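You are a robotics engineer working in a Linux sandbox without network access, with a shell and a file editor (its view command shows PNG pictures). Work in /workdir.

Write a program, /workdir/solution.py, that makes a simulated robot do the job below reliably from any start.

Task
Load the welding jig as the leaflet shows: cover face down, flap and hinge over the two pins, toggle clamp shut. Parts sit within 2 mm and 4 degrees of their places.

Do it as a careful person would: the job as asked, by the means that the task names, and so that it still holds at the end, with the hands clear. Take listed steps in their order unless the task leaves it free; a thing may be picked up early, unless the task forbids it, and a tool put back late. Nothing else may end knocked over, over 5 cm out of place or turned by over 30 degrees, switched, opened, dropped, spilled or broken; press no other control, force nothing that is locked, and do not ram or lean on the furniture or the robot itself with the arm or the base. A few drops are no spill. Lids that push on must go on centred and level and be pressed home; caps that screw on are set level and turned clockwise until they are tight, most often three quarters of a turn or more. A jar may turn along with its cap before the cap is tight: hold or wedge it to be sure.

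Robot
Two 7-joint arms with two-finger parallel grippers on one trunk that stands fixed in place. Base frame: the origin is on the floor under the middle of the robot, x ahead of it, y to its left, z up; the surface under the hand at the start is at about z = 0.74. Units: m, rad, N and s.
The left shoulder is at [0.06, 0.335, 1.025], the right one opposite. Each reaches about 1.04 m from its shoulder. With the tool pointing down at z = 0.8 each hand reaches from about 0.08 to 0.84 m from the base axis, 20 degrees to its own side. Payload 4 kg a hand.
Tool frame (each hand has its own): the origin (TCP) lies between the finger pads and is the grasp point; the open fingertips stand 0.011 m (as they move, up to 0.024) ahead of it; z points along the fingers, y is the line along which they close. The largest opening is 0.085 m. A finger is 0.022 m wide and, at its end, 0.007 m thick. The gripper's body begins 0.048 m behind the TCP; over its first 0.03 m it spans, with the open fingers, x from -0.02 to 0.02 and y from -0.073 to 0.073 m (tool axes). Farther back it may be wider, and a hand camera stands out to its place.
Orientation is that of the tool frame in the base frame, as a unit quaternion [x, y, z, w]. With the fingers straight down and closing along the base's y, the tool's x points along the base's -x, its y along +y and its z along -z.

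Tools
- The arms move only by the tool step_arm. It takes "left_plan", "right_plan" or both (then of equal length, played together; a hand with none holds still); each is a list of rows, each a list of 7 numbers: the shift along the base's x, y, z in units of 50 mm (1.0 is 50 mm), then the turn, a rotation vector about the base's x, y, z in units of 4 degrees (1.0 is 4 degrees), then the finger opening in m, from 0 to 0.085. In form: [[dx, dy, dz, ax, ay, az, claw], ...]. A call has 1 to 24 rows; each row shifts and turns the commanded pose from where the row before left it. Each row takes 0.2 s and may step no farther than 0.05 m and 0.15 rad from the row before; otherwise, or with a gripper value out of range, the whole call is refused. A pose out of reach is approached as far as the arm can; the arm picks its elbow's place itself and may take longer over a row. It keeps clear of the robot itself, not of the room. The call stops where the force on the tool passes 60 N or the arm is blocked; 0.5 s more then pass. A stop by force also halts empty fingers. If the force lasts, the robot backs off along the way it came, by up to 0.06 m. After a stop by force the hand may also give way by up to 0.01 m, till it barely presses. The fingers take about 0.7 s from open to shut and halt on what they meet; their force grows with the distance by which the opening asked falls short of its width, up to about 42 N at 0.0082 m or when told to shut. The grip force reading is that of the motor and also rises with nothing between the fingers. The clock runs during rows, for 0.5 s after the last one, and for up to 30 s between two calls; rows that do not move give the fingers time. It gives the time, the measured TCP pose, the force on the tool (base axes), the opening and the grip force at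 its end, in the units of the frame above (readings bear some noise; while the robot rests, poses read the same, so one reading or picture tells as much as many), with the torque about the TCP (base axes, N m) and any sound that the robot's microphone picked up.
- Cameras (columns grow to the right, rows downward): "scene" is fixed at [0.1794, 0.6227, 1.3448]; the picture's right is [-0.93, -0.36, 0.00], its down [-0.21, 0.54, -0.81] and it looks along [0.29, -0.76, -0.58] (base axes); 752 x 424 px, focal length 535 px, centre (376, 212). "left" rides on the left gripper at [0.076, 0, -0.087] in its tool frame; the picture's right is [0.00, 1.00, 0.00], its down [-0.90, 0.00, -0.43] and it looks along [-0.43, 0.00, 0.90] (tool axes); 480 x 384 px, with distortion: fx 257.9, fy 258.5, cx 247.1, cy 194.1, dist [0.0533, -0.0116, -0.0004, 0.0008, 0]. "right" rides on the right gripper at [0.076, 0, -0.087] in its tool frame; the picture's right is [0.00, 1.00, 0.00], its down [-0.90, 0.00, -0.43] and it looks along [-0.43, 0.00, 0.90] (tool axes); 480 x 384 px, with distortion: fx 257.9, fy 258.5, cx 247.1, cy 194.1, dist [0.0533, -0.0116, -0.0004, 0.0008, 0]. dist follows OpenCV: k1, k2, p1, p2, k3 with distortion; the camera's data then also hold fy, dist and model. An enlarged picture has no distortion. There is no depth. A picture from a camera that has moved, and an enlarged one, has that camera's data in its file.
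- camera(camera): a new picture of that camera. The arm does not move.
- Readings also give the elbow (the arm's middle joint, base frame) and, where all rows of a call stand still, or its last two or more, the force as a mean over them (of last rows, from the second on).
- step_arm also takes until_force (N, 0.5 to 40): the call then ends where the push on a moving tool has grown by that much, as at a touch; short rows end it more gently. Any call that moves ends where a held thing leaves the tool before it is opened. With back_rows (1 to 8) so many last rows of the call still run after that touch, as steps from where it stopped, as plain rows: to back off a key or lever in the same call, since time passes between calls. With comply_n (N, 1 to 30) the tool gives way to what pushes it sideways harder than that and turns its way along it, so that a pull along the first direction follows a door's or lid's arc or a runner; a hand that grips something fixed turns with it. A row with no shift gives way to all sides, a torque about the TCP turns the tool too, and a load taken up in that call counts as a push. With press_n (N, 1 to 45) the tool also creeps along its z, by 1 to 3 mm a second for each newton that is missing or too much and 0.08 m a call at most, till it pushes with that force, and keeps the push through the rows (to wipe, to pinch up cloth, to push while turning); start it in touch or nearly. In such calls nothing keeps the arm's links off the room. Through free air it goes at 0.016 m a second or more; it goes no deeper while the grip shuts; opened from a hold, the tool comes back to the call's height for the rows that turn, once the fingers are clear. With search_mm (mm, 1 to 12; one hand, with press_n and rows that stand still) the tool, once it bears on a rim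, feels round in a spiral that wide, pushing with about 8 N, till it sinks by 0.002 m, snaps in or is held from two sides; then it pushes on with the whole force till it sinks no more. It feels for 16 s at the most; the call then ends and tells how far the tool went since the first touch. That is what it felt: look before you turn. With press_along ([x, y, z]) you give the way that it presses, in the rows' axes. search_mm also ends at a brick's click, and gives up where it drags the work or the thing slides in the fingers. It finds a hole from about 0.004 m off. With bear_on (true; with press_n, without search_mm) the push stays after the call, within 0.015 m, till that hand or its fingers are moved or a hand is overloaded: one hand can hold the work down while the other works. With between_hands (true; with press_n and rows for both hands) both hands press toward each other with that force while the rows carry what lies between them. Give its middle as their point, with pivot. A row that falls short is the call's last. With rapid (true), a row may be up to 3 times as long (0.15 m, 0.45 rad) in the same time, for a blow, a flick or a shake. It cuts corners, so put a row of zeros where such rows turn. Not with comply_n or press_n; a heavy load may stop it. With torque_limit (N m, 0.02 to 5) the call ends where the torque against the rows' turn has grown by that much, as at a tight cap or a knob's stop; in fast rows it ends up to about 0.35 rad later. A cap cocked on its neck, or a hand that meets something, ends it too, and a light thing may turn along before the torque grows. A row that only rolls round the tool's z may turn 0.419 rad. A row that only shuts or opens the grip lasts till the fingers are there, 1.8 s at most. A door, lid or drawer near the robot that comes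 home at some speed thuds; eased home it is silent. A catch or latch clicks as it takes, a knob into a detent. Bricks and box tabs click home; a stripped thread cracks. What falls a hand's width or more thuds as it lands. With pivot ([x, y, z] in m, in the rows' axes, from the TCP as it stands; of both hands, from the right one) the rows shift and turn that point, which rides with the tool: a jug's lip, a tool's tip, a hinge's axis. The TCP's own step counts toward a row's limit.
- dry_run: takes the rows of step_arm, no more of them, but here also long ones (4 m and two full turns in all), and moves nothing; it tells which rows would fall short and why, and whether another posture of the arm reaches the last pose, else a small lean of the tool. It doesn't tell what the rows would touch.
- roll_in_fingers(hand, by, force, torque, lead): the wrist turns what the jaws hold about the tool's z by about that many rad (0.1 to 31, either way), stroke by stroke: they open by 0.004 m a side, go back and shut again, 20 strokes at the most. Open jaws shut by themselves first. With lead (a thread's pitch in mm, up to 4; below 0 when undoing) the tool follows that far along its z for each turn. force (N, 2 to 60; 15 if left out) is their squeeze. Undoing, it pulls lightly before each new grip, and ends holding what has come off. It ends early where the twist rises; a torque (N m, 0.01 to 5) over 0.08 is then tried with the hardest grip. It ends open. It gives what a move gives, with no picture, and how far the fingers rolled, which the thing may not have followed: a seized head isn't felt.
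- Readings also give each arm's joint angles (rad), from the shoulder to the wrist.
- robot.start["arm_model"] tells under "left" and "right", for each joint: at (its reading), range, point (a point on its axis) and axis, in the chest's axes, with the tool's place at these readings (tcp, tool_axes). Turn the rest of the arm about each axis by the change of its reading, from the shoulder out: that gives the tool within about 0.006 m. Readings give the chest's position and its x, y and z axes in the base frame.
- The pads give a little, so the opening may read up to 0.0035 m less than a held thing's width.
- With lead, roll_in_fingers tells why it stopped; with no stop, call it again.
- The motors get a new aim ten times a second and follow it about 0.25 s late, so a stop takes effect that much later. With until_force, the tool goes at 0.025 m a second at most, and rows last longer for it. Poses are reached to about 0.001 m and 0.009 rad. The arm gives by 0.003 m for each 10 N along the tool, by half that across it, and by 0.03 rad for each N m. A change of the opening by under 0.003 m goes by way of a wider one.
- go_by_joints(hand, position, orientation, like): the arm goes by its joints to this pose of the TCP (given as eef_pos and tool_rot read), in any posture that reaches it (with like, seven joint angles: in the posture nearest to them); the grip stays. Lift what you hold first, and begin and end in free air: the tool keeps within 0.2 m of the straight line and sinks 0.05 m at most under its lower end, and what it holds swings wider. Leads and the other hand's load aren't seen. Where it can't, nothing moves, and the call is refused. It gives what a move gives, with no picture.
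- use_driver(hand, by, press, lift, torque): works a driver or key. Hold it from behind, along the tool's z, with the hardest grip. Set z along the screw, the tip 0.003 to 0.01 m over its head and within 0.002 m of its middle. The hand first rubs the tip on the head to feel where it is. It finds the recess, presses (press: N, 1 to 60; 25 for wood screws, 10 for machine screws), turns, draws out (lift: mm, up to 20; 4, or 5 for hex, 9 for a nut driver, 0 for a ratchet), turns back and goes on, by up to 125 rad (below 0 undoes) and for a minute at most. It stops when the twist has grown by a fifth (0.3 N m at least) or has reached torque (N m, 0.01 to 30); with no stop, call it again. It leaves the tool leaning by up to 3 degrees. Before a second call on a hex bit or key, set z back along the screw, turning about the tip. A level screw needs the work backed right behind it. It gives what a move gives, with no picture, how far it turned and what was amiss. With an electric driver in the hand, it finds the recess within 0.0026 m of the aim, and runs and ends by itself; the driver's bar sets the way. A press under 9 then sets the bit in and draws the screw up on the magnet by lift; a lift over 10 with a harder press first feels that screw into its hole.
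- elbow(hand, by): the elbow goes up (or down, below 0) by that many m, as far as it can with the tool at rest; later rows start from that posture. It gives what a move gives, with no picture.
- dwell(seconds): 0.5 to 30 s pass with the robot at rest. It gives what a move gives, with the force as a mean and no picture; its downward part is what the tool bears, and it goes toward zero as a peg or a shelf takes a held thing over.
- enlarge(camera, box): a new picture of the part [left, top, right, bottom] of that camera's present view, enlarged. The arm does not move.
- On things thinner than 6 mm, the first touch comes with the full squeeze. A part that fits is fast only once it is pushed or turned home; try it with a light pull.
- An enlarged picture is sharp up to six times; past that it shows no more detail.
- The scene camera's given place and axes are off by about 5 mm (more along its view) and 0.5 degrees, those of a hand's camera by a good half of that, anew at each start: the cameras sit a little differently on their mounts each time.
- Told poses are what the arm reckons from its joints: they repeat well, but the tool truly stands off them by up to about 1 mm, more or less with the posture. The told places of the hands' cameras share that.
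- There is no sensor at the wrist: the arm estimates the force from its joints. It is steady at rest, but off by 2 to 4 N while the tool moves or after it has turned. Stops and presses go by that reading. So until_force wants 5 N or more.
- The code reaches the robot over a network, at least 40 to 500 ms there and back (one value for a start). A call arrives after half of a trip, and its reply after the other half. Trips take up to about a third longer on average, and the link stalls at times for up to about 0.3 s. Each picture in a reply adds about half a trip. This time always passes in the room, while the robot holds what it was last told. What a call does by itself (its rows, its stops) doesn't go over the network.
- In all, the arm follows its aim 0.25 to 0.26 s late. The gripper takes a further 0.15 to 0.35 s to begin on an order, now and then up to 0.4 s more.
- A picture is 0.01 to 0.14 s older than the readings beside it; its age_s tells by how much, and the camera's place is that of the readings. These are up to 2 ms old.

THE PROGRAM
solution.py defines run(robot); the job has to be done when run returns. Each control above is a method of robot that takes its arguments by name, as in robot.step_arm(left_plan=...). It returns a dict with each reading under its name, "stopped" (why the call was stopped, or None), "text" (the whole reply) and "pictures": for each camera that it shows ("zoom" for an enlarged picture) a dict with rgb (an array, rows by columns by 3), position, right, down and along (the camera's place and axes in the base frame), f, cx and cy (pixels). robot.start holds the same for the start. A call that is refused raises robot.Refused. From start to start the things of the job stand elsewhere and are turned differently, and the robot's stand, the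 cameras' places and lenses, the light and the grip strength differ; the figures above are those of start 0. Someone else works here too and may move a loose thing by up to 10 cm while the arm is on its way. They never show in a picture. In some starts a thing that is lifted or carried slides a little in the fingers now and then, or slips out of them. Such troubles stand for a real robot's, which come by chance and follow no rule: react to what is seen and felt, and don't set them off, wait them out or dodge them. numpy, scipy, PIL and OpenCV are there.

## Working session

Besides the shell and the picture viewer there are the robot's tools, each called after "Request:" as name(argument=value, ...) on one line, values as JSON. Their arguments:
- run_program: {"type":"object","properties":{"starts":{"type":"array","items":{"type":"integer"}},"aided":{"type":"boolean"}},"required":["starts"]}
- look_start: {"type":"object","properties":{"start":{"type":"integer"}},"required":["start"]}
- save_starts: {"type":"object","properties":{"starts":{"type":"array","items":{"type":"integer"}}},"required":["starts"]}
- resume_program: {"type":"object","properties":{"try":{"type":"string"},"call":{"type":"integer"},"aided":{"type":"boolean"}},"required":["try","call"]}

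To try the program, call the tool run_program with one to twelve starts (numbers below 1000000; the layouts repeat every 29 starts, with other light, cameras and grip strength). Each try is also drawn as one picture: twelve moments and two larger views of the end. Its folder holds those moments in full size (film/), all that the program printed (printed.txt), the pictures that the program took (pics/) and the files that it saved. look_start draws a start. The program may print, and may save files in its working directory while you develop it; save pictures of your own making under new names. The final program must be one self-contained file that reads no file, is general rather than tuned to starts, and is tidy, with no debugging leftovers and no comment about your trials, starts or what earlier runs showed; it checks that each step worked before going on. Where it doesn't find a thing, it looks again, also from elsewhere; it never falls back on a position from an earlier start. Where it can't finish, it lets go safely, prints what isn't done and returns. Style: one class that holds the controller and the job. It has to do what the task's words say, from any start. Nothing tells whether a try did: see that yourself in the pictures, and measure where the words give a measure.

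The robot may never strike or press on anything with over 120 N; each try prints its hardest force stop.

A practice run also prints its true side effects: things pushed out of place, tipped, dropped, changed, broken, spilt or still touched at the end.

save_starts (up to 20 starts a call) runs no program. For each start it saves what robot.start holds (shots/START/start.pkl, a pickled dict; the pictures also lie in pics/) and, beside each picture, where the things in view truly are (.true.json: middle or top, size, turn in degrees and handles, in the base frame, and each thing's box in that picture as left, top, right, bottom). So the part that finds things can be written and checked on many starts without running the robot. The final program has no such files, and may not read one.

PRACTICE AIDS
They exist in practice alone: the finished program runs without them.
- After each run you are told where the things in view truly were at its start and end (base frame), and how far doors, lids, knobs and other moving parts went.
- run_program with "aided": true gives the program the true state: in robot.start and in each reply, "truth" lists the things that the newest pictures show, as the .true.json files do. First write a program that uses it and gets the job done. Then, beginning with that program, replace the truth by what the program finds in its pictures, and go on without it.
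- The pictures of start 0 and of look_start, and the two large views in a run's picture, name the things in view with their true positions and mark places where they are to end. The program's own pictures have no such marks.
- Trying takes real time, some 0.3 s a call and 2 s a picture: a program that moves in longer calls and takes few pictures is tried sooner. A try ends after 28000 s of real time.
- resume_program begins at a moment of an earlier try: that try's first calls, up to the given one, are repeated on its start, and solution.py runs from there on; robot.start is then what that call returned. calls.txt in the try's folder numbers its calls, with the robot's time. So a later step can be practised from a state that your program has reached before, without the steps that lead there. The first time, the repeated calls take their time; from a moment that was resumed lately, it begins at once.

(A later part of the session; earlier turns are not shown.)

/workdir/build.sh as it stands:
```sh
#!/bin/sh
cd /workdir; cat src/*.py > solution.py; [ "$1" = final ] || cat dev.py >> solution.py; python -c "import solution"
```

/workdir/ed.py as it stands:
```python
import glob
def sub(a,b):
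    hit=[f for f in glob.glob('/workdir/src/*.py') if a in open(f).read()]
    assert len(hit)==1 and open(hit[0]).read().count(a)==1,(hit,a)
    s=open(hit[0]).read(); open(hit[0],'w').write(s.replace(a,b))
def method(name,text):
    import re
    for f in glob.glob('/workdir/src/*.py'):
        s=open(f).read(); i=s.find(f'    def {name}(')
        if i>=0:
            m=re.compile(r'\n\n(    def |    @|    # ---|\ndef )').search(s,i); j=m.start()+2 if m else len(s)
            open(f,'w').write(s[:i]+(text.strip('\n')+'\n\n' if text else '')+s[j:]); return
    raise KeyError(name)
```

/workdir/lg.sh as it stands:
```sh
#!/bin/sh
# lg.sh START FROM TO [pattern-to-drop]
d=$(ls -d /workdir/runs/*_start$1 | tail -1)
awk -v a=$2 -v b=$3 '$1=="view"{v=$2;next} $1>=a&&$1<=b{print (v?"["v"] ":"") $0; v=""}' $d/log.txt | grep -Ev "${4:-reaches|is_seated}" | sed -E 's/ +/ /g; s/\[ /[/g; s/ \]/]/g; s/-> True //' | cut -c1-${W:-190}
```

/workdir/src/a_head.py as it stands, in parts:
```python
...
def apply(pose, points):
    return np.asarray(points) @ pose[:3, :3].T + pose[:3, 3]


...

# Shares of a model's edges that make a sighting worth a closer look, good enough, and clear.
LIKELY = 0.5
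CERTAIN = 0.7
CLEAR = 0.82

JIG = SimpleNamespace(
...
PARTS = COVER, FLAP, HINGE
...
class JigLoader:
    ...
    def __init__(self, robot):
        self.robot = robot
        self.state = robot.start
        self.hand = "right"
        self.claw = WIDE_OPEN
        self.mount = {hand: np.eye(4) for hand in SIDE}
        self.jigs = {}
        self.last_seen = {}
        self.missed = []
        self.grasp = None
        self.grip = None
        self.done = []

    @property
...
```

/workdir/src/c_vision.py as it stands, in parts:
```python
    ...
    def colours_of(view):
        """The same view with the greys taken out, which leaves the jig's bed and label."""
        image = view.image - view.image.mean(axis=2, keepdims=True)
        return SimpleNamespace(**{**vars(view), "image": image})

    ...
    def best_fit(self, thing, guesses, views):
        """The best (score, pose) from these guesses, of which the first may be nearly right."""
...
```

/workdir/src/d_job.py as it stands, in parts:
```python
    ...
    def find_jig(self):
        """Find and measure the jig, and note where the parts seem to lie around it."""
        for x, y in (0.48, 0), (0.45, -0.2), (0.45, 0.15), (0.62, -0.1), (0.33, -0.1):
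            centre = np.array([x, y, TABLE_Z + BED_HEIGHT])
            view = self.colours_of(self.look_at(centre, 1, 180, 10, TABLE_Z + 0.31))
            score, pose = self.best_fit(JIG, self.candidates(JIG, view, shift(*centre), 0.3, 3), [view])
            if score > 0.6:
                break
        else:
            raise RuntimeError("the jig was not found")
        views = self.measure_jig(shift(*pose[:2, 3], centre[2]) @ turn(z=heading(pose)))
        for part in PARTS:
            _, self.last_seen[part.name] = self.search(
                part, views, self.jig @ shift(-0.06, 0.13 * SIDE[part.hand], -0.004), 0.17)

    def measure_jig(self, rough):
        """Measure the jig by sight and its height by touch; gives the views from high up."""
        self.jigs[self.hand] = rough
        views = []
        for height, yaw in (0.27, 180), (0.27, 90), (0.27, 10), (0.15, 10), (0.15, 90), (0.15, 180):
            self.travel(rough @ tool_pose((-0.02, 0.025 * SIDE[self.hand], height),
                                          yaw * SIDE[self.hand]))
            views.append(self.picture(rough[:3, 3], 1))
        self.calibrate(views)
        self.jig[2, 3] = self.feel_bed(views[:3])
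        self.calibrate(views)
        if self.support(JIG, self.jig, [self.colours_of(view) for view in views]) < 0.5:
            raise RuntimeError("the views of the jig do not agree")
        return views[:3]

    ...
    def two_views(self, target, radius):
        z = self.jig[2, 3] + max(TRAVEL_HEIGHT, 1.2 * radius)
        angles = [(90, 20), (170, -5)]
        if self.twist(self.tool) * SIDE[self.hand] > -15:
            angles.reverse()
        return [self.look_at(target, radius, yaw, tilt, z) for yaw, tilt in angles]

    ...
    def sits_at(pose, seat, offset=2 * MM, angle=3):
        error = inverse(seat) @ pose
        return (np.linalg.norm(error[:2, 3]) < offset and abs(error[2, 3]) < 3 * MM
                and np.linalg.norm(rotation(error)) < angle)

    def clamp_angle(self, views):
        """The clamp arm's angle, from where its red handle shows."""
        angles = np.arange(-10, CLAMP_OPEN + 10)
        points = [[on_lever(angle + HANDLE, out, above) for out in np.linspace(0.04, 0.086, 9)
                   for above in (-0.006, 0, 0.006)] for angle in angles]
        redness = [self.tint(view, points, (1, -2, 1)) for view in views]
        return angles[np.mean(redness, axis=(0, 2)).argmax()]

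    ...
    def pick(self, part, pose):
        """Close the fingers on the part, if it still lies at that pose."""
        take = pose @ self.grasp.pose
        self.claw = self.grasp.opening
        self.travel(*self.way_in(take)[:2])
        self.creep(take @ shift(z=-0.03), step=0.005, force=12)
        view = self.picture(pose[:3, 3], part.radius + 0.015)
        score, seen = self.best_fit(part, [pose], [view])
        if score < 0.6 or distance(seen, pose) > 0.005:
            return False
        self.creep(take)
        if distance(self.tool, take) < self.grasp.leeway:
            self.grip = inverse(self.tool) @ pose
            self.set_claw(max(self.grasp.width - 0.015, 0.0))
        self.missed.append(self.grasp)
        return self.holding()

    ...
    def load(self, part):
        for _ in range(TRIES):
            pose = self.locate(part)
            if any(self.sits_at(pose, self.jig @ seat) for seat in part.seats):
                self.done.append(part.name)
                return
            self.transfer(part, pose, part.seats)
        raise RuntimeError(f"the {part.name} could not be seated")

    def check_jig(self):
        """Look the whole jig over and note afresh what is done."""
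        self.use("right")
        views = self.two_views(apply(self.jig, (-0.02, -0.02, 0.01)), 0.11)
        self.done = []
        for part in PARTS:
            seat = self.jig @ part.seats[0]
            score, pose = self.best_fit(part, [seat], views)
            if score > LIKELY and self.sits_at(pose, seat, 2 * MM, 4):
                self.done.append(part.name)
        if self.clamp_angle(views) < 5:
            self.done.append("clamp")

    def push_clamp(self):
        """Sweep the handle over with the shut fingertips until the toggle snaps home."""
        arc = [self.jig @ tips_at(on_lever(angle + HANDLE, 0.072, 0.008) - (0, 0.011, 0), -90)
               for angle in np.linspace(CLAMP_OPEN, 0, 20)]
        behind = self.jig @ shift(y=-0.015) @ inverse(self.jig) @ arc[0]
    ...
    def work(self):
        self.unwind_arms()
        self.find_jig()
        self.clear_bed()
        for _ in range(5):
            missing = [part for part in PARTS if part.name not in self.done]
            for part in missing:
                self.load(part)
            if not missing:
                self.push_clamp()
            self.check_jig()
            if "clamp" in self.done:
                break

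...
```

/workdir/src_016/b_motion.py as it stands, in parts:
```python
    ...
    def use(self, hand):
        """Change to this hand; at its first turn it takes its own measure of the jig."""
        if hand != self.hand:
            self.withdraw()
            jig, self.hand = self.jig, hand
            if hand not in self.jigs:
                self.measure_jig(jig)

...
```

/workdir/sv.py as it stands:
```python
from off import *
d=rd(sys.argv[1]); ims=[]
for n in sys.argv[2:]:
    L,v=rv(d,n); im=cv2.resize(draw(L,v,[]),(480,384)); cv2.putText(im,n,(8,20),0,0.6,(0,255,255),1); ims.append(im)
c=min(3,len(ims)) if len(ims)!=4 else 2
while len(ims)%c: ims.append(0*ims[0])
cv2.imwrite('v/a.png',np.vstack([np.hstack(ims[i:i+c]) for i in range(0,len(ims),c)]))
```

```bash
cd /workdir && for d in runs/016_*; do awk '/== check_jig/{f=1} /== push_clamp/{f=0} f&&/best_fit/' $d/log.txt | sed -E 's/.*best_fit (.)[a-z]+ -> \((0...)[0-9]*, J<(.*)>\)/\1 \2 \3/; s/ +/ /g; s/\[ /[/g; s/ \]/]/g' | tr '\n' ' '; echo; done | cut -c1-260; grep -h -B3 " pick " runs/016_*/log.txt >/dev/null; for p in cover flap hinge; do awk -v p=$p '/choose_grasp/{f=1} f&&/best_fit/{if($3==p)printf "%s ", substr($5,2,4); f=0}' runs/016_*/log.txt; echo; done
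```

```text
c 0.75 [0.2 -0. -0.6] h0.1 [-0.4 -0.6] f 0.72 [-39.8 0.1 0.] h0.0 [-1. -0.3] h 0.89 [-39.9 -30.9 1.5] h0.2 [0.1 -0.1] c 0.71 [0.3 0.7 -0.8] h-0.4 [0.2 -0.6] f 0.71 [-39.7 0.3 0.3] h0.1 [-2. -0.1] h 0.71 [-39.8 -30.5 1.6] h0.1 [0.3 0.5] 
c 0.79 [-0.1 -0.1 -1.4] h0.1 [-0.4 -0.9] f 0.77 [-40.2 0.6 -0.5] h0.1 [-1.7 -0.6] h 0.84 [-40.2 -30.9 0.3] h0.1 [-1.1 -0.6] c 0.73 [-0.2 -0.2 -0.4] h0.1 [0.3 -1.3] f 0.73 [-40. 0.5 0.7] h0.0 [-1.1 -1.] h 0.65 [-40. -30.4 1.7] h0.2 [-0.9 -0.5] 
c 0.72 [0.3 0.4 -0.4] h-0.0 [-0.1 -0.8] f 0.80 [-39.7 0.1 0.2] h-0.2 [-1.6 -0.3] h 0.91 [-39.8 -30.8 1.] h0.0 [-0.3 -0.5] c 0.70 [0.3 0.7 0.4] h-0.3 [0.3 -1.1] f 0.76 [-39.5 -0. 1.] h-0.1 [-1. -0.8] h 0.72 [-39.5 -30.6 2.4] h0.1 [-0. -0.5] 
c 0.76 [0.1 0.3 1.5] h0.3 [-0. -0.4] f 0.70 [-39.6 -0.2 0.1] h-0.4 [2.5 -1.1] h 0.92 [-39.9 -30.6 2.1] h0.1 [0.1 -0.9] c 0.72 [-0. 0.8 0.1] h0.0 [0.4 -1.1] f 0.72 [-39.6 -0.3 0.5] h-0.0 [0.1 -0.9] h 0.75 [-40. -30.6 1.7] h0.0 [0.2 -0.6] 
c 0.78 [0.5 -0.4 0.1] h-0.3 [0.1 -0.7] f 0.82 [-40. 0.4 0.9] h0.0 [-1.7 -0.4] h 0.90 [-39.9 -30.9 1.8] h0.0 [-0.6 -0.4] c 0.73 [0.7 -0.9 0.1] h-0.2 [0.4 -0.8] f 0.76 [-39.9 0. 1.] h-0.0 [-1.7 -0.2] h 0.69 [-39.8 -31.2 1.9] h0.1 [-0.4 0.3] 
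c 0.79 [-0.1 -0.1 -0.2] h-0.1 [0.2 -0.7] f 0.73 [-39.6 0.4 0.3] h-0.5 [-0.6 -0.1] h 0.90 [-40.2 -30.8 1.5] h-0.0 [-0.9 -0.5] c 0.72 [-0.2 -0.4 -0.2] h-0.1 [0.3 -0.7] f 0.69 [-39.8 0.2 0.4] h-0.6 [-0.7 -0.1] h 0.69 [-40.4 -31. 1.4] h0.1 [-1.3 -0.] 
c 0.78 [-0.1 0.7 -0.1] h-0.3 [0. -0.5] f 0.82 [-40.1 0.1 1.2] h0.0 [-1.2 -0.4] h 0.92 [-40. -31.1 1.9] h-0.1 [0.6 -0.] c 0.72 [-0. 0.4 -0.4] h-0.3 [0.3 -0.4] f 0.79 [-40. -0.2 1.2] h0.0 [-1.3 -0.1] h 0.74 [-39.9 -31.4 1.7] h-0.2 [0.8 0.3] 
c 0.76 [0.5 0.1 0.2] h-0.3 [0.4 -0.5] f 0.81 [-39.5 -0.2 0.9] h-0.4 [-1. -0.3] h 0.90 [-39.5 -30.7 1.9] h0.1 [-0.3 -0.5] c 0.71 [0.8 0. 0.5] h-0.2 [0.1 0.3] f 0.75 [-39. -0.4 1.] h-0.2 [-0.4 -0.5] h 0.74 [-39. -30.7 2.] h0.2 [0.3 -0.5] 
c 0.79 [1. 0.7 0.1] h-0.1 [0.2 -0.7] f 0.78 [-39.9 -0. 0.3] h-0.0 [-0.1 -0.8] h 0.91 [-39.2 -31.1 1.6] h-0.0 [-0. -0.4] c 0.73 [0.8 0.4 0.5] h-0.1 [0.3 -0.8] f 0.73 [-39.8 -0.4 1.] h0.2 [0. -1.1] h 0.75 [-39.3 -31.2 2.3] h-0.1 [0.5 -0.4] 
c 0.74 [0.3 -0. 0.2] h-0.4 [0.1 0.4] f 0.73 [-39.6 0.4 -0.1] h-0.6 [0.3 -0.6] h 0.83 [-39.6 -30.7 1.6] h0.1 [-1. -0.5] c 0.71 [0.3 -0.2 0.4] h-0.4 [0.2 0.4] f 0.72 [-39.6 -0.1 0.4] h0.1 [-1.7 -0.6] h 0.70 [-39.7 -30.8 1.9] h0.1 [-0.6 0.] 
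0.81 0.83 0.85 0.84 0.83 0.81 0.85 0.83 0.83 0.89 0.84 0.89 0.83 0.82 0.82 0.84 
0.95 0.96 0.96 0.93 0.92 0.92 0.93 0.96 0.88 0.96 0.94 0.90 0.94 0.94 0.92 0.31 0.94 
0.97 0.97 0.98 0.98 0.97 0.97 0.97 0.97 0.97 0.97 
```

```bash
cd /workdir && python - <<'E'
from ed import *
sub('''# Shares of a model's edges that make a sighting worth a closer look, good enough, and clear.
LIKELY = 0.5
CERTAIN = 0.7
CLEAR = 0.82
''','''# Shares of a model's edges that bear out a partly hidden thing where it is expected, that make
# a sighting worth a closer look, that make it certain, and that leave nothing to improve.
BORNE_OUT = 0.55
LIKELY = 0.63
CERTAIN = 0.73
CLEAR = 0.82
''')
sub('''for view in views]) < 0.5:''','''for view in views]) < BORNE_OUT:''')
sub('''[self.colours_of(view) for view in views]) < BORNE_OUT''','''[*map(self.colours_of, views)], [2]) < BORNE_OUT''')
sub('''            if score > 0.6:
''','''            if score > LIKELY:
''')
sub('''if score < 0.6 or''','''if score < LIKELY or''')
method('check_jig','''
    def check_jig(self):
        """Look the jig over, from other places too if a part seems amiss, and note what is done."""
        self.use("right")
        self.done = set()
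        for x, radius in (-0.02, 0.11), (-0.05, 0.09), (0, 0.15):
            views = self.two_views(apply(self.jig, (x, -0.02, 0.01)), radius)
            if self.clamp_angle(views) < 5:
                self.done.add("clamp")
            for part in PARTS:
                seat = self.jig @ part.seats[0]
                score, pose = self.best_fit(part, [seat], views)
                if score > BORNE_OUT and self.sits_at(pose, seat, angle=4):
                    self.done.add(part.name)
            if all(part.name in self.done for part in PARTS):
                break
''')
sub("        self.done = []\n","        self.done = set()\n")
sub("self.done.append(part.name)","self.done.add(part.name)")
sub('''        self.find_jig()
''','''        self.find_jig()
        self.use("left")
''')
E
./build.sh; grep -h "best_fit jig" runs/016_*/log.txt | cut -c1-32 | tr '\n' ' '
```

```text
10 best_fit jig -> (0.9537, <[42 10 best_fit jig -> (0.9372, <[42 21 best_fit jig -> (0.9594, <[ 4 10 best_fit jig -> (0.9417, <[43 20 best_fit jig -> (0.97, <[432. 10 best_fit jig -> (0.9636, <[48 9 best_fit jig -> (0.9646, <[479 10 best_fit jig -> (0.9605, <[42 10 best_fit jig -> (0.9311, <[42 22 best_fit jig -> (0.9535, <[42 
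```

Request:
run_program(starts=[5,13,14,15,16,17,18,19,20,21])

```text
start 5: the program ran to its end; ended at 405 s after 171 calls; force stops 0; side effects: none; picture: runs/017_start5/film.png
truly, at the start (base frame, m): pressed cover middle [0.481, 0.165, 0.764], turned 90.0 degrees; tabbed flap middle [0.38, -0.143, 0.759], turned -98.0 degrees; flat hinge middle [0.531, -0.215, 0.759], turned -90.0 degrees; toggle clamp middle [0.441, -0.115, 0.829], turned to 95.0 degrees (shut 0.0, open 95.0); leaflet middle [0.758, -0.002, 0.873], turned -96.0 degrees; water tube middle [0.563, -0.415, 0.783], turned -90.0 degrees
truly, at the end (base frame, m): pressed cover middle [0.482, -0.01, 0.76], turned 90.0 degrees; tabbed flap middle [0.441, -0.01, 0.764], turned -90.0 degrees; flat hinge middle [0.441, -0.041, 0.76], turned -90.0 degrees; water tube middle [0.563, -0.415, 0.783], turned -90.0 degrees; electrode cap middle [0.551, -0.505, 0.752], turned -90.0 degrees; red work t-shirt middle [0.48, 0.659, 0.784], its own corners (two of the hem, then the upper outer ends) [[0.469, 0.729, 0.741], [0.473, 0.518, 0.749], [0.419, 0.606, 0.741], [0.43, 0.644, 0.741]], the middle of its top edge [0.408, 0.589, 0.741], 13% lying open; copper shank middle [0.639, -0.415, 0.783], turned -90.0 degrees
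truly, parts that move: toggle clamp turns from 0 (shut) to 95 (open) degrees: 95 at the start, 0.1 to 95 on the way, 0.1 at the end
The jig is loaded and clamped.
t405 cpu21 transfers [2, 1, 1] inspects 9 stops 2 lost 0 unreach 0

start 13: the program ran to its end; ended at 294 s after 159 calls; force stops 0; side effects: none; picture: runs/017_start13/film.png
truly, at the start (base frame, m): pressed cover middle [0.531, 0.215, 0.764], turned 90.0 degrees; tabbed flap middle [0.463, 0.057, 0.764], turned -90.0 degrees; flat hinge middle [0.581, -0.165, 0.759], turned -90.0 degrees; toggle clamp middle [0.491, -0.065, 0.829], turned to 95.0 degrees (shut 0.0, open 95.0); water tube middle [0.613, -0.365, 0.783], turned -90.0 degrees; copper shank middle [0.689, -0.365, 0.783], turned -90.0 degrees; leaflet middle [0.807, 0.062, 0.873], turned -81.0 degrees; electrode cap middle [0.601, -0.455, 0.752], turned -90.0 degrees
truly, at the end (base frame, m): pressed cover middle [0.532, 0.04, 0.76], turned 90.0 degrees; tabbed flap middle [0.492, 0.04, 0.764], turned -90.0 degrees; flat hinge middle [0.491, 0.009, 0.76], turned -90.0 degrees; water tube middle [0.613, -0.365, 0.783], turned -90.0 degrees; electrode cap middle [0.601, -0.455, 0.752], turned -90.0 degrees; copper shank middle [0.689, -0.365, 0.783], turned -90.0 degrees; red work t-shirt middle [0.531, 0.709, 0.784], its own corners (two of the hem, then the upper outer ends) [[0.519, 0.778, 0.741], [0.523, 0.568, 0.749], [0.47, 0.655, 0.741], [0.48, 0.694, 0.741]], the middle of its top edge [0.458, 0.639, 0.741], 13% lying open
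truly, parts that move: toggle clamp turns from 0 (shut) to 95 (open) degrees: 95 at the start, 0.1 to 95 on the way, 0.1 at the end
The jig is loaded and clamped.
t294 cpu26 transfers [1, 2, 1] inspects 8 stops 0 lost 0 unreach 0

start 14: the program ran to its end; ended at 340 s after 192 calls; force stops 0; side effects: none; picture: runs/017_start14/film.png
truly, at the start (base frame, m): pressed cover middle [0.531, 0.065, 0.764], turned 90.0 degrees; tabbed flap middle [0.562, -0.165, 0.764], turned 168.0 degrees; flat hinge middle [0.581, -0.315, 0.759], turned -90.0 degrees; toggle clamp middle [0.491, -0.215, 0.829], turned to 95.0 degrees (shut 0.0, open 95.0); water tube middle [0.613, -0.515, 0.783], turned -90.0 degrees; copper shank middle [0.689, -0.515, 0.783], turned -90.0 degrees
truly, at the end (base frame, m): pressed cover middle [0.532, -0.11, 0.76], turned 90.0 degrees; tabbed flap middle [0.491, -0.11, 0.764], turned -90.0 degrees; flat hinge middle [0.491, -0.141, 0.76], turned -90.0 degrees; red work t-shirt middle [0.53, 0.559, 0.784], its own corners (two of the hem, then the upper outer ends) [[0.519, 0.629, 0.741], [0.523, 0.418, 0.749], [0.469, 0.506, 0.741], [0.48, 0.544, 0.741]], the middle of its top edge [0.458, 0.489, 0.741], 13% lying open; water tube middle [0.613, -0.515, 0.783], turned -90.0 degrees; toggle clamp middle [0.491, -0.151, 0.797], turned to 0.1 degrees (shut 0.0, open 95.0); electrode cap middle [0.601, -0.605, 0.752], turned -90.0 degrees; copper shank middle [0.689, -0.515, 0.783], turned -90.0 degrees
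truly, parts that move: toggle clamp turns from 0 (shut) to 95 (open) degrees: 95 at the start, 0.1 to 95 on the way, 0.1 at the end
The jig is loaded and clamped.
t340 cpu17 transfers [1, 3, 1] inspects 10 stops 1 lost 1 unreach 1

start 15: the program ran to its end; ended at 335 s after 177 calls; force stops 0; side effects: none; picture: runs/017_start15/film.png
truly, at the start (base frame, m): pressed cover middle [0.481, 0.215, 0.764], turned 90.0 degrees; tabbed flap middle [0.456, 0.065, 0.764], turned -172.0 degrees; flat hinge middle [0.531, -0.165, 0.759], turned -90.0 degrees; toggle clamp middle [0.441, -0.065, 0.829], turned to 95.0 degrees (shut 0.0, open 95.0); water tube middle [0.563, -0.365, 0.783], turned -90.0 degrees; leaflet middle [0.758, 0.084, 0.873], turned -86.0 degrees; copper shank middle [0.639, -0.365, 0.783], turned -90.0 degrees
truly, at the end (base frame, m): pressed cover middle [0.482, 0.039, 0.76], turned 90.0 degrees; tabbed flap middle [0.441, 0.04, 0.764], turned -90.0 degrees; flat hinge middle [0.441, 0.009, 0.76], turned -90.0 degrees; water tube middle [0.563, -0.365, 0.783], turned -90.0 degrees; electrode cap middle [0.551, -0.455, 0.752], turned -90.0 degrees; copper shank middle [0.639, -0.365, 0.783], turned -90.0 degrees; red work t-shirt middle [0.481, 0.709, 0.784], its own corners (two of the hem, then the upper outer ends) [[0.469, 0.778, 0.741], [0.473, 0.568, 0.749], [0.42, 0.655, 0.741], [0.43, 0.694, 0.741]], the middle of its top edge [0.408, 0.639, 0.741], 13% lying open
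truly, parts that move: toggle clamp turns from 0 (shut) to 95 (open) degrees: 95 at the start, -0 to 95 on the way, -0 at the end
The jig is loaded and clamped.
t335 cpu21 transfers [1, 2, 1] inspects 8 stops 1 lost 0 unreach 0

start 16: the program ran to its end; ended at 326 s after 175 calls; force stops 0; side effects: none; picture: runs/017_start16/film.png
truly, at the start (base frame, m): pressed cover middle [0.431, 0.165, 0.764], turned 90.0 degrees; tabbed flap middle [0.446, 0.04, 0.764], turned -27.0 degrees; flat hinge middle [0.481, -0.215, 0.759], turned -90.0 degrees; toggle clamp middle [0.391, -0.115, 0.829], turned to 95.0 degrees (shut 0.0, open 95.0); leaflet middle [0.715, 0.028, 0.873], turned -91.0 degrees; water tube middle [0.513, -0.415, 0.783], turned -90.0 degrees; copper shank middle [0.589, -0.415, 0.783], turned -90.0 degrees
truly, at the end (base frame, m): pressed cover middle [0.431, -0.01, 0.76], turned 90.0 degrees; tabbed flap middle [0.39, -0.01, 0.764], turned -90.0 degrees; flat hinge middle [0.391, -0.041, 0.76], turned -90.0 degrees; water tube middle [0.513, -0.415, 0.783], turned -90.0 degrees; electrode cap middle [0.501, -0.505, 0.752], turned -90.0 degrees; copper shank middle [0.589, -0.415, 0.783], turned -90.0 degrees; red work t-shirt middle [0.43, 0.659, 0.784], its own corners (two of the hem, then the upper outer ends) [[0.419, 0.729, 0.741], [0.423, 0.518, 0.749], [0.369, 0.606, 0.741], [0.38, 0.644, 0.741]], the middle of its top edge [0.358, 0.589, 0.741], 13% lying open; toggle clamp middle [0.391, -0.051, 0.797], turned to 0.1 degrees (shut 0.0, open 95.0)
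truly, parts that move: toggle clamp turns from 0 (shut) to 95 (open) degrees: 95 at the start, 0.1 to 95 on the way, 0.1 at the end
The jig is loaded and clamped.
t326 cpu23 transfers [1, 2, 1] inspects 8 stops 0 lost 0 unreach 0

start 17: the program ran to its end; ended at 261 s after 142 calls; force stops 0; side effects: none; picture: runs/017_start17/film.png
truly, at the start (base frame, m): pressed cover middle [0.431, 0.215, 0.764], turned 90.0 degrees; tabbed flap middle [0.272, -0.061, 0.755], turned 173.0 degrees; flat hinge middle [0.481, -0.165, 0.759], turned -90.0 degrees; toggle clamp middle [0.391, -0.065, 0.829], turned to 95.0 degrees (shut 0.0, open 95.0); water tube middle [0.513, -0.365, 0.783], turned -90.0 degrees; copper shank middle [0.589, -0.365, 0.783], turned -90.0 degrees; leaflet middle [0.731, 0.023, 0.873], turned -88.0 degrees; electrode cap middle [0.501, -0.455, 0.752], turned -90.0 degrees
truly, at the end (base frame, m): pressed cover middle [0.432, 0.04, 0.76], turned 90.0 degrees; tabbed flap middle [0.391, 0.04, 0.764], turned -90.0 degrees; flat hinge middle [0.391, 0.009, 0.76], turned -90.0 degrees; water tube middle [0.513, -0.365, 0.783], turned -90.0 degrees; electrode cap middle [0.501, -0.455, 0.752], turned -90.0 degrees; copper shank middle [0.589, -0.365, 0.783], turned -90.0 degrees; red work t-shirt middle [0.43, 0.709, 0.784], its own corners (two of the hem, then the upper outer ends) [[0.419, 0.779, 0.741], [0.423, 0.568, 0.749], [0.369, 0.656, 0.741], [0.38, 0.694, 0.741]], the middle of its top edge [0.358, 0.639, 0.741], 13% lying open
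truly, parts that move: toggle clamp turns from 0 (shut) to 95 (open) degrees: 95 at the start, 0.1 to 95 on the way, 0.1 at the end
The jig is loaded and clamped.
t261 cpu12 transfers [1, 1, 1] inspects 7 stops 1 lost 0 unreach 0

start 18: the program ran to its end; ended at 397 s after 199 calls; force stops 0; side effects: none; picture: runs/017_start18/film.png
truly, at the start (base frame, m): pressed cover middle [0.481, 0.065, 0.764], turned 90.0 degrees; tabbed flap middle [0.479, -0.068, 0.764], turned 136.0 degrees; flat hinge middle [0.531, -0.315, 0.759], turned -90.0 degrees; toggle clamp middle [0.441, -0.215, 0.829], turned to 95.0 degrees (shut 0.0, open 95.0); water tube middle [0.563, -0.515, 0.783], turned -90.0 degrees; copper shank middle [0.639, -0.515, 0.783], turned -90.0 degrees; leaflet middle [0.722, -0.1, 0.873], turned -86.0 degrees; electrode cap middle [0.551, -0.605, 0.752], turned -90.0 degrees
truly, at the end (base frame, m): pressed cover middle [0.476, -0.022, 0.761], turned 90.0 degrees; tabbed flap middle [0.541, -0.211, 0.759], turned 90.0 degrees; flat hinge middle [0.531, -0.315, 0.759], turned -90.0 degrees; toggle clamp middle [0.441, -0.215, 0.829], turned to 95.0 degrees (shut 0.0, open 95.0); red work t-shirt middle [0.48, 0.559, 0.784], its own corners (two of the hem, then the upper outer ends) [[0.469, 0.629, 0.741], [0.473, 0.418, 0.749], [0.419, 0.506, 0.741], [0.43, 0.544, 0.741]], the middle of its top edge [0.408, 0.489, 0.741], 13% lying open; water tube middle [0.563, -0.515, 0.783], turned -90.0 degrees; copper shank middle [0.639, -0.515, 0.783], turned -90.0 degrees; electrode cap middle [0.551, -0.605, 0.752], turned -90.0 degrees
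truly, parts that move: toggle clamp turns from 0 (shut) to 95 (open) degrees: 95 at the start, 95 to 95 on the way, 95 at the end
Stopped: the cover could not be seated
Not done: cover, flap, hinge, clamp
t397 cpu22 transfers [10, 1, 0] inspects 14 stops 10 lost 1 unreach 0

start 19: the program ran to its end; ended at 337 s after 177 calls; force stops 0; side effects: none; picture: runs/017_start19/film.png
truly, at the start (base frame, m): pressed cover middle [0.431, 0.165, 0.764], turned 90.0 degrees; tabbed flap middle [0.408, 0.027, 0.764], turned -6.0 degrees; flat hinge middle [0.481, -0.215, 0.759], turned -90.0 degrees; toggle clamp middle [0.391, -0.115, 0.829], turned to 95.0 degrees (shut 0.0, open 95.0); water tube middle [0.513, -0.415, 0.783], turned -90.0 degrees; copper shank middle [0.589, -0.415, 0.783], turned -90.0 degrees; leaflet middle [0.723, -0.041, 0.873], turned -92.0 degrees; electrode cap middle [0.501, -0.505, 0.752], turned -90.0 degrees
truly, at the end (base frame, m): pressed cover middle [0.431, -0.01, 0.76], turned 90.0 degrees; tabbed flap middle [0.391, -0.009, 0.764], turned -90.0 degrees; flat hinge middle [0.392, -0.041, 0.76], turned -90.0 degrees; water tube middle [0.513, -0.415, 0.783], turned -90.0 degrees; electrode cap middle [0.501, -0.505, 0.752], turned -90.0 degrees; copper shank middle [0.589, -0.415, 0.783], turned -90.0 degrees; toggle clamp middle [0.391, -0.051, 0.797], turned to 0.1 degrees (shut 0.0, open 95.0)
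truly, parts that move: toggle clamp turns from 0 (shut) to 95 (open) degrees: 95 at the start, 0.1 to 95 on the way, 0.1 at the end
The jig is loaded and clamped.
t337 cpu18 transfers [1, 2, 1] inspects 8 stops 1 lost 0 unreach 0

start 20: the program ran to its end; ended at 303 s after 174 calls; force stops 0; side effects: none; picture: runs/017_start20/film.png
truly, at the start (base frame, m): pressed cover middle [0.481, 0.215, 0.764], turned 90.0 degrees; tabbed flap middle [0.447, 0.059, 0.764], turned 109.0 degrees; flat hinge middle [0.531, -0.165, 0.759], turned -90.0 degrees; toggle clamp middle [0.441, -0.065, 0.829], turned to 95.0 degrees (shut 0.0, open 95.0); water tube middle [0.563, -0.365, 0.783], turned -90.0 degrees; copper shank middle [0.639, -0.365, 0.783], turned -90.0 degrees; electrode cap middle [0.551, -0.455, 0.752], turned -90.0 degrees; leaflet middle [0.787, 0.047, 0.873], turned -103.0 degrees
truly, at the end (base frame, m): pressed cover middle [0.481, 0.04, 0.76], turned 90.0 degrees; tabbed flap middle [0.442, 0.04, 0.764], turned -91.0 degrees; flat hinge middle [0.442, 0.009, 0.76], turned -90.0 degrees; water tube middle [0.563, -0.365, 0.783], turned -90.0 degrees; electrode cap middle [0.551, -0.455, 0.752], turned -90.0 degrees; copper shank middle [0.639, -0.365, 0.783], turned -90.0 degrees; red work t-shirt middle [0.481, 0.709, 0.784], its own corners (two of the hem, then the upper outer ends) [[0.469, 0.778, 0.741], [0.473, 0.568, 0.749], [0.42, 0.655, 0.741], [0.43, 0.694, 0.741]], the middle of its top edge [0.408, 0.639, 0.741], 13% lying open
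truly, parts that move: toggle clamp turns from 0 (shut) to 95 (open) degrees: 95 at the start, 0 to 95 on the way, 0 at the end
The jig is loaded and clamped.
t303 cpu16 transfers [1, 2, 1] inspects 8 stops 0 lost 0 unreach 0

start 21: the program ran to its end; ended at 259 s after 152 calls; force stops 0; side effects: none; picture: runs/017_start21/film.png
truly, at the start (base frame, m): pressed cover middle [0.431, 0.165, 0.764], turned 90.0 degrees; tabbed flap middle [0.459, -0.108, 0.759], turned -105.0 degrees; flat hinge middle [0.481, -0.215, 0.759], turned -90.0 degrees; leaflet middle [0.698, 0.056, 0.873], turned -91.0 degrees; toggle clamp middle [0.391, -0.115, 0.829], turned to 95.0 degrees (shut 0.0, open 95.0); water tube middle [0.513, -0.415, 0.783], turned -90.0 degrees; copper shank middle [0.589, -0.415, 0.783], turned -90.0 degrees; electrode cap middle [0.501, -0.505, 0.752], turned -90.0 degrees
truly, at the end (base frame, m): pressed cover middle [0.432, -0.01, 0.76], turned 90.0 degrees; tabbed flap middle [0.391, -0.01, 0.764], turned -90.0 degrees; flat hinge middle [0.391, -0.041, 0.76], turned -90.0 degrees; water tube middle [0.513, -0.415, 0.783], turned -90.0 degrees; electrode cap middle [0.501, -0.505, 0.752], turned -90.0 degrees; copper shank middle [0.589, -0.415, 0.783], turned -90.0 degrees; toggle clamp middle [0.391, -0.051, 0.797], turned to 0.1 degrees (shut 0.0, open 95.0)
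truly, parts that move: toggle clamp turns from 0 (shut) to 95 (open) degrees: 95 at the start, 0.1 to 95 on the way, 0.1 at the end
The jig is loaded and clamped.
t259 cpu13 transfers [1, 1, 1] inspects 7 stops 0 lost 0 unreach 0
```

```bash
cd /workdir && cp -r src src_017; ./lg.sh 18 135 225 'reaches|best_fit|route|choose|== (locate|transfer)|160.\]|180.\]' | cut -c1-180; grep -h UNREACH runs/017_start14/log.txt | sed -E 's/ +/ /g'; ./lg.sh 5 100 230 'reaches|move.*[0-9] $|best_fit|route|calibrate|choose|== (locate|transfer)|160.\]|180.\]' | cut -c1-170
```

```text
[25] 136 move Jv<[60.4 -117. 294.3] h-90.1 [0.3 20.]> Jv<[-100.4 -310.2 294.3] h-89.8 [0. -0.]> err [0.3 0.7 -0.5] [0.2 0.2 -0.2] F[-0.5, -0.7, -0.7] w0.0848 
 140 move Jv<[-0.5 190.2 180.] h90.3 [0. 20.]> err [-0.5 -0.5 -0.7] [0.3 -0. 0.] F[-4.2, -0.4, -3.3] w0.0852 
[26] 144 move Jv<[66.4 164.4 180.] h170.3 [-0. -5.]> err [-0.5 0.6 -0.1] [0.2 -0.1 -0.] F[-1.6, 0.0, 0.1] w0.0852 
144 inspect cover J<[-0.4 175.9 3.5] h-0.0 [0.6 -0.2]> 0.025 -> (0.8535, J<[-1.1 175.5 4.1] h-0.1 [-0.1 -0.9]>)
 147 move Jv<[-2.9 227.2 160.] h179.9 [0.1 0.9]> Jv<[-2.9 227.2 128.5] h179.9 [0.1 0.9]> err [0.7 0.5 0.3] [-0.3 0.1 -0.3] F[-0.9, 0.3, 0.7] w0.0144 
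 151 move Jv<[-1.9 227.1 58.6] h179.9 [0.1 0.9]> err [-0.4 0.1 -0.5] [0.1 -0.3 0.1] F[-0.4, -1.0, 0.2] w0.0144 
 154 move Jv<[-1.4 227.1 28.6] h179.9 [0.1 0.9]> err [0.3 0.5 1.2] [-0.3 0.2 0.1] F[-0.3, 1.2, 2.3] w0.0144 
 157 move F[0.2, -0.6, 2.6] w0.0012 
157 pick cover J<[-1.1 175.5 4.1] h-0.1 [-0.1 -0.9]> -> True
 159 move Jv<[-1. 227.1 70.9] h179.9 [0.3 0.7]> err [-0.5 0. -0.3] [0.1 0.1 0.] F[1.4, 0.1, -5.2] w0.0029 
159 sense_grip cover v<[0.9 60.6 24.2] h-179.8 [23.8 0.3]> w0.0029
 162 move Jv<[-1.5 227.1 105.1] h179.9 [0.2 0.6]> err [0.2 0.5 -0.5] [0. 0. -0.] F[2.1, 0.9, -4.1] w0.0032 
162 sense_grip cover v<[1.1 60.9 25.3] h179.8 [23.5 0.5]> w0.0032
 165 move Jv<[1.1 60.9 70.3] h179.8 [23.5 0.5]> -> False err [0.2 53.6 11.2] [7.5 -0.3 0.1] F[-0.2, 1.6, -0.4] w0.0 STOP row 10: the held thing left the tool; the commanded 
165 sense_grip cover -> False v<[1.1 60.9 25.3] h179.8 [23.5 0.5]> w0.0
165 == set_down 
 167 move F[-0.2, 1.9, -0.5] w0.0139 
 168 move Jv<[0.9 120.4 102.1] h179.8 [15.9 0.9]> err [-0.3 -0.4 -0.3] [-0.1 0. -0.] F[1.2, 1.7, -0.3] w0.0139 
 170 move Jv<[-0.3 142.3 179.] h179.8 [15.9 0.9]> Jv<[-0.3 142.3 179.] h179.8 [15.9 0.9]> err [1. -0.1 0.] [0.2 0.1 0.1] F[0.2, 0.3, -1.9] w0.0139 
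 172 move Jv<[65.5 46.2 180.] h170.3 [-0. -5.]> err [-0.5 0. -0.2] [0.2 -0.1 -0.1] F[-0.6, 1.2, -0.6] w0.0852 
176 inspect cover J<[0.1 57.4 48.5] h0.1 [7.5 -0.3]> 0.025 -> (0.9479, J<[-5.5 86.9 2.1] h-0.3 [-19.9 -0.6]>)
 184 move Jv<[-5.6 101.1 180.] h90.3 [0. 20.]> err [-0.5 0.4 0.3] [-0.1 0.2 -0.1] F[-0.4, 1.1, -2.1] w0.0852 
[33] 188 move Jv<[62.1 75.3 180.] h170.3 [-0. -5.]> err [0.4 -0.9 0.] [-0.3 0.1 0.2] F[-0.3, 1.7, 0.9] w0.0852 
188 inspect cover J<[-5.5 86.9 2.1] h-0.3 [-19.9 -0.6]> 0.025 -> (0.9423, J<[-5.8 87.1 1.] h-0.1 [-19.5 -0.5]>)
 191 move Jv<[-6.6 177.2 160.] h179.9 [19.5 0.5]> Jv<[-6.6 177.2 101.2] h179.9 [19.5 0.5]> err [-0.1 0.1 0.3] [0.2 0. -0.1] F[1.4, 1.4, -0.5] w0.0137 
 195 move Jv<[-6.1 153.8 35.2] h179.9 [19.5 0.5]> err [-0.8 -0.4 0.3] [0.2 0. -0.1] F[1.5, 0.5, 1.2] w0.0137 
 198 move Jv<[-5.9 143.8 6.9] h179.9 [19.5 0.5]> -> False err [-0.2 2.2 9.3] [0.2 0.1 -0.1] F[-2.0, -0.3, 1.1] w0.0137 STOP row 10: the force on the tool changed by as much as 
198 pick cover J<[-5.8 87.1 1.] h-0.1 [-19.5 -0.5]> -> False
198 == set_down 
 200 move F[-1.8, -0.5, 0.4] w0.0137 
 202 move Jv<[-5.9 152.8 35.1] h179.7 [19.3 0.4]> err [0.7 0.9 -0.1] [-0. 0. 0.1] F[-1.1, -0.5, -2.9] w0.0137 
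 203 move Jv<[-6.4 179.3 110.6] h179.7 [19.3 0.4]> Jv<[-6.4 179.3 160.] h179.7 [19.3 0.4]> err [-0.7 -0.3 0.] [-0. -0.1 0.1] F[-1.1, 1.2, -2.8] w0.0137 
 205 move Jv<[62.5 75.4 180.] h170.3 [-0. -5.]> err [0.3 -0.1 -0.2] [-0.3 0.2 0.1] F[-4.5, -0.1, -2.0] w0.0852 
[36] 209 move Jv<[-5.9 101.1 180.] h90.3 [0. 20.]> err [-0.1 0.9 -0.2] [-0.2 -0.3 -0.1] F[-1.8, -2.4, -1.8] w0.0852 
209 inspect cover J<[-5.8 87.1 1.] h-0.1 [-19.5 -0.5]> 0.025 -> (0.947, J<[-5.8 87. 1.2] h-0.2 [-19.4 -0.6]>)
 215 move Jv<[-6.8 177.1 160.] h-0.2 [-19.4 -0.6]> Jv<[-6.8 177.1 101.5] h-0.2 [-19.4 -0.6]> err [-0.2 -0.6 0.6] [0.2 0.1 0.2] F[-3.7, -1.6, -5.6] w0.0144 
 219 move Jv<[-6.1 153.7 35.5] h-0.2 [-19.4 -0.6]> err [-0.5 0.2 0.7] [-0. -0.2 -0.3] F[1.6, 0.9, 1.3] w0.0144 
 222 move Jv<[-5.8 143.8 7.2] h-0.2 [-19.4 -0.6]> -> False err [1.2 4. 9.4] [0.1 -0.1 -0.2] F[-1.4, -0.8, -0.2] w0.0144 STOP row 11: the force on the tool changed by as much as 
222 pick cover J<[-5.8 87. 1.2] h-0.2 [-19.4 -0.6]> -> False
222 == set_down 
 224 move F[-0.8, -0.9, -1.3] w0.0144 
 225 move Jv<[-5.9 153.6 35.2] h0.0 [-19.4 -0.9]> err [0.1 0.7 0.4] [0.1 -0. 0.] F[-2.0, 0.3, -2.2] w0.0144 
 169 move Jv<[ 68.5 -12.5 180. ] h170.1 [ 0. -5.]> -> True err [-12.7 12.8 -4.4] [-0.7 -1. 1.4] F[0.5, 0.9, -1.0] w0.0852 UNREACH
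[13] 102 move Jv<[79.5 -20.1 294.3] h179.8 [-0.1 0.1]> Jv<[-101.7 430.9 294.3] h90.1 [0. -0.]> err [0.8 -0.5 0.6] [-0. 0.2 0.] F[-0.1, 1.6, 0.9] w0.0851 
 105 move Jv<[-101.1 -146.5 160.] h-89.9 [-0. 20.]> err [0. -0.3 0.5] [0. -0. 0.2] F[-0.4, 1.1, -0.2] w0.0848 
[14] 110 move Jv<[-40.9 -120.5 160.] h-169.9 [0. -5.]> err [0.2 0.4 0.4] [-0.1 -0.1 0.1] F[0.0, -0.9, 0.6] w0.0848 
110 inspect flap J<[-101.1 -131.2 -5.1] h-8.4 [14.3 4.]> 0.025 -> (0.9203, J<[-101.1 -130.8 -5.4] h-8.3 [14.6 3.7]>)
 116 move Jv<[-40.7 -120.1 294.3] h-169.8 [0.1 -5.]> Jv<[-100.7 -409.8 294.3] h-89.9 [0. -0.]> err [-0.1 0.3 0.2] [0.1 0.1 -0.4] F[-0.7, 1.0, -0.9] w0.0848 
 120 move Jv<[0.1 190.6 180.] h90.1 [-0. 20.]> err [-1.2 -0.1 -0.9] [0.3 -0. 0.] F[-0.2, 0.6, -0.2] w0.0851 
[16] 125 move Jv<[67. 164.7 180.] h170.1 [0. -5.]> err [1. -0.8 1.1] [0.1 -0.2 -0.2] F[-0.2, -0.6, 0.9] w0.0851 
125 inspect cover J<[0.2 176.3 3.5] h0.2 [0. 0.1]> 0.025 -> (0.8612, J<[-0.3 175.1 3.5] h0.0 [-0.5 -0.6]>)
 129 move Jv<[-1.6 227.8 160.] h-180.0 [0.5 0.6]> Jv<[-1.6 227.8 127.6] h-180.0 [0.5 0.6]> err [-0. 0. -0.2] [0.1 0. 0.2] F[-0.3, 0.2, 0.7] w0.0139 
 133 move Jv<[-0.9 227.1 57.6] h-180.0 [0.5 0.6]> err [1.4 0.8 -0.2] [0.1 0. -0.4] F[-1.2, 1.1, 1.0] w0.0139 
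 138 move Jv<[-0.6 226.8 27.6] h-180.0 [0.5 0.6]> err [-0.6 0.3 2.] [-0. 0. 0.2] F[-0.5, 0.3, 4.5] w0.0139 
 140 move F[0.0, -0.2, 3.0] w0.0013 
140 pick cover J<[-0.3 175.1 3.5] h0.0 [-0.5 -0.6]> -> True
 143 move Jv<[-0.9 227.3 70.9] h-179.9 [0.6 0.6]> err [-0.6 -0.2 -2.1] [-0.1 -0. -0.] F[0.8, -0.5, -2.7] w0.0017 
143 sense_grip cover v<[-1.2 54.3 25.3] h180.0 [5.5 0.1]> w0.0017
 145 move Jv<[-1.5 227.1 77.1] h-179.9 [0.7 0.6]> err [0.6 -0.1 0.7] [-0.2 -0.2 0.1] F[0.8, -0.1, -2.1] w0.0 
145 sense_grip cover -> False v<[-1.2 54.3 25.3] h180.0 [5.5 0.1]> w0.0
145 == set_down 
 148 move F[0.0, -0.1, -1.9] w0.0139 
 149 move Jv<[-1.2 227.3 97.5] h-179.7 [0.8 0.7]> err [-0.3 -0.4 -0.1] [-0.1 -0.1 0.] F[0.0, 0.2, -2.3] w0.0139 
 151 move Jv<[-2.2 228.4 177.5] h-179.7 [0.8 0.7]> Jv<[-2.2 228.4 177.5] h-179.7 [0.8 0.7]> err [0. 0.6 -0.3] [-0.1 -0.1 0.] F[-0.1, -0.6, -1.4] w0.0139 
 153 move Jv<[66.3 163.5 180.] h170.1 [0. -5.]> err [0.8 -0.6 0.2] [0.3 0.4 -0.1] F[0.4, -0.1, -1.6] w0.0851 
[20] 159 move Jv<[0.9 189.4 180.] h90.1 [-0. 20.]> err [-0.2 0.3 0.3] [-0.2 -0.1 0.2] F[0.6, 0.7, -0.9] w0.0851 
159 inspect cover J<[1. 174.9 48.1] h0.3 [4.6 -0.7]> 0.025 -> (0.8628, J<[1.4 176.4 3.5] h0.1 [-0.6 -0.4]>)
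 162 move Jv<[1.4 190.7 180.] h90.1 [-0. 20.]> err [-0.2 -0.3 0.3] [-0.2 0. 0.1] F[0.9, 0.3, -1.7] w0.0851 
[22] 167 move Jv<[68.2 164.8 180.] h170.1 [0. -5.]> err [0.2 0.9 -0.1] [-0.1 0.1 -0.2] F[0.4, -1.2, -1.5] w0.0851 
167 inspect cover J<[1.4 176.4 3.5] h0.1 [-0.6 -0.4]> 0.025 -> (0.8606, J<[1.9 176.2 4.5] h0.1 [-0.6 -0.9]>)
 176 move Jv<[-0.1 229. 160.] h0.1 [-0.6 -0.9]> Jv<[-0.1 229. 128.5] h0.1 [-0.6 -0.9]> err [0.7 0.6 0.2] [0. -0.3 0.2] F[0.0, 1.2, -0.2] w0.0139 
 181 move Jv<[1. 228.3 58.5] h0.1 [-0.6 -0.9]> err [-0.1 -0.5 -0.8] [0. -0.1 -0.2] F[1.9, 0.3, 0.4] w0.0139 
 185 move Jv<[1.4 228. 28.5] h0.1 [-0.6 -0.9]> err [-0. -0.2 1.1] [0.1 0.3 0.2] F[-1.8, 1.1, 3.5] w0.0139 
 188 move F[-1.5, 0.4, 3.8] w0.0013 
188 pick cover J<[1.9 176.2 4.5] h0.1 [-0.6 -0.9]> -> True
 190 move Jv<[1.5 228. 70.5] h0.4 [-0.5 -0.6]> err [0.1 -0.2 -0.5] [0. 0.1 -0.1] F[-1.3, -0.4, -2.5] w0.0017 
190 sense_grip cover v<[0.1 53.9 24.1] h0.1 [-6. -0.8]> w0.0017
 193 move Jv<[1.6 227.8 76.8] h0.3 [-0.5 -0.5]> err [-0.5 0. -0.] [0. -0.1 0.] F[-1.3, -0.6, -1.5] w0.0017 
193 sense_grip cover v<[0.3 54. 24.4] h0.1 [-6.2 -0.8]> w0.0017
 198 move Jv<[0.3 54. 69.4] h0.1 [-6.2 -0.8]> err [0.5 -0.3 -0.1] [-0.2 0.1 -0.] F[-2.0, 0.8, -1.8] w0.0017 
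198 sense_grip cover v<[-0. 54.2 25.] h0.2 [-6. -0.8]> w0.0017
198 == lower cover J<[0. 0. 0.] h-0.0 [0. 0.]>
 201 move Jv<[-0. 54.2 39.] h0.2 [-6. -0.8]> err [-0. -0.1 0.5] [0.2 -0.4 -0.1] F[-0.2, 0.0, -1.5] w0.0017 
201 sense_grip cover v<[0.3 54.4 25.4] h0.1 [-5.8 -0.8]> w0.0017
 205 move Jv<[0.3 54.4 24.9] h0.1 [-5.8 -0.8]> err [0.2 0.4 0.8] [-0.3 0.2 0.1] F[0.1, 0.8, -0.7] w0.0017 
205 sense_grip cover v<[0.1 54.5 24.7] h0.3 [-6.7 -0.8]> w0.0017
 209 move F[-0.4, 1.0, -0.4] w0.0139 
 210 move Jv<[0.4 56.9 45.6] h0.2 [-6.1 -0.6]> err [-0.4 -0. -0.1] [0. -0.1 0.] F[-0.9, 0.8, -0.8] w0.0139 
 212 move Jv<[-0.5 65.4 125.2] h0.2 [-6.1 -0.6]> Jv<[-0.5 65.4 160.] h0.2 [-6.1 -0.6]> err [-0.5 -0.4 -0.3] [0. 0.2 -0.1] F[-1.3, 0.0, -0.9] w0.0139 
 216 move Jv<[0.2 14.3 180.] h90.1 [-0. 20.]> err [1.1 0.6 -0.9] [0. 0.1 0.1] F[-0.9, -0.6, -2.5] w0.0848 
[30] 222 move Jv<[68.8 -11.6 180.] h170.1 [0. -5.]> err [-0.6 -0.3 0.4] [0. -0.1 0.2] F[-1.3, -0.3, -0.1] w0.0848 
222 inspect cover J<[0.2 0.3 0.6] h0.1 [-0.3 0.2]> 0.025 -> (0.8207, J<[0.6 0.1 1.2] h-0.2 [-0.3 -0.6]>)
 228 move Jv<[68.1 -12. 294.3] h170.4 [-0. -5.]> Jv<[-101.7 430.9 294.3] h90.1 [0. -0.]> err [-1. -0.3 0.1] [0.1 0.1 -0.2] F[0.3, -2.6, -0.5] w0.0848 
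```

```bash
cd /workdir && ls runs/017_start18 | grep -v view | head; sed -n 68,84p runs/017_start18/calls.txt | cut -c1-150; python sv.py 18 28 29 30 33 34 35
```

```text
calls.txt
film
film.png
log.txt
pics
printed.txt
solution.py
68 136.5 s step_arm
69 139.6 s step_arm
70 139.8 s enlarge
71 143.9 s step_arm
72 144.1 s enlarge
73 144.9 s dry_run
74 146.8 s step_arm
75 150.9 s step_arm
76 151.2 s enlarge
77 154.4 s step_arm
78 156.7 s step_arm
79 158.8 s step_arm
80 159.0 s enlarge
81 162.1 s step_arm
82 162.3 s enlarge
83 165.1 s step_arm
84 167.2 s step_arm
```

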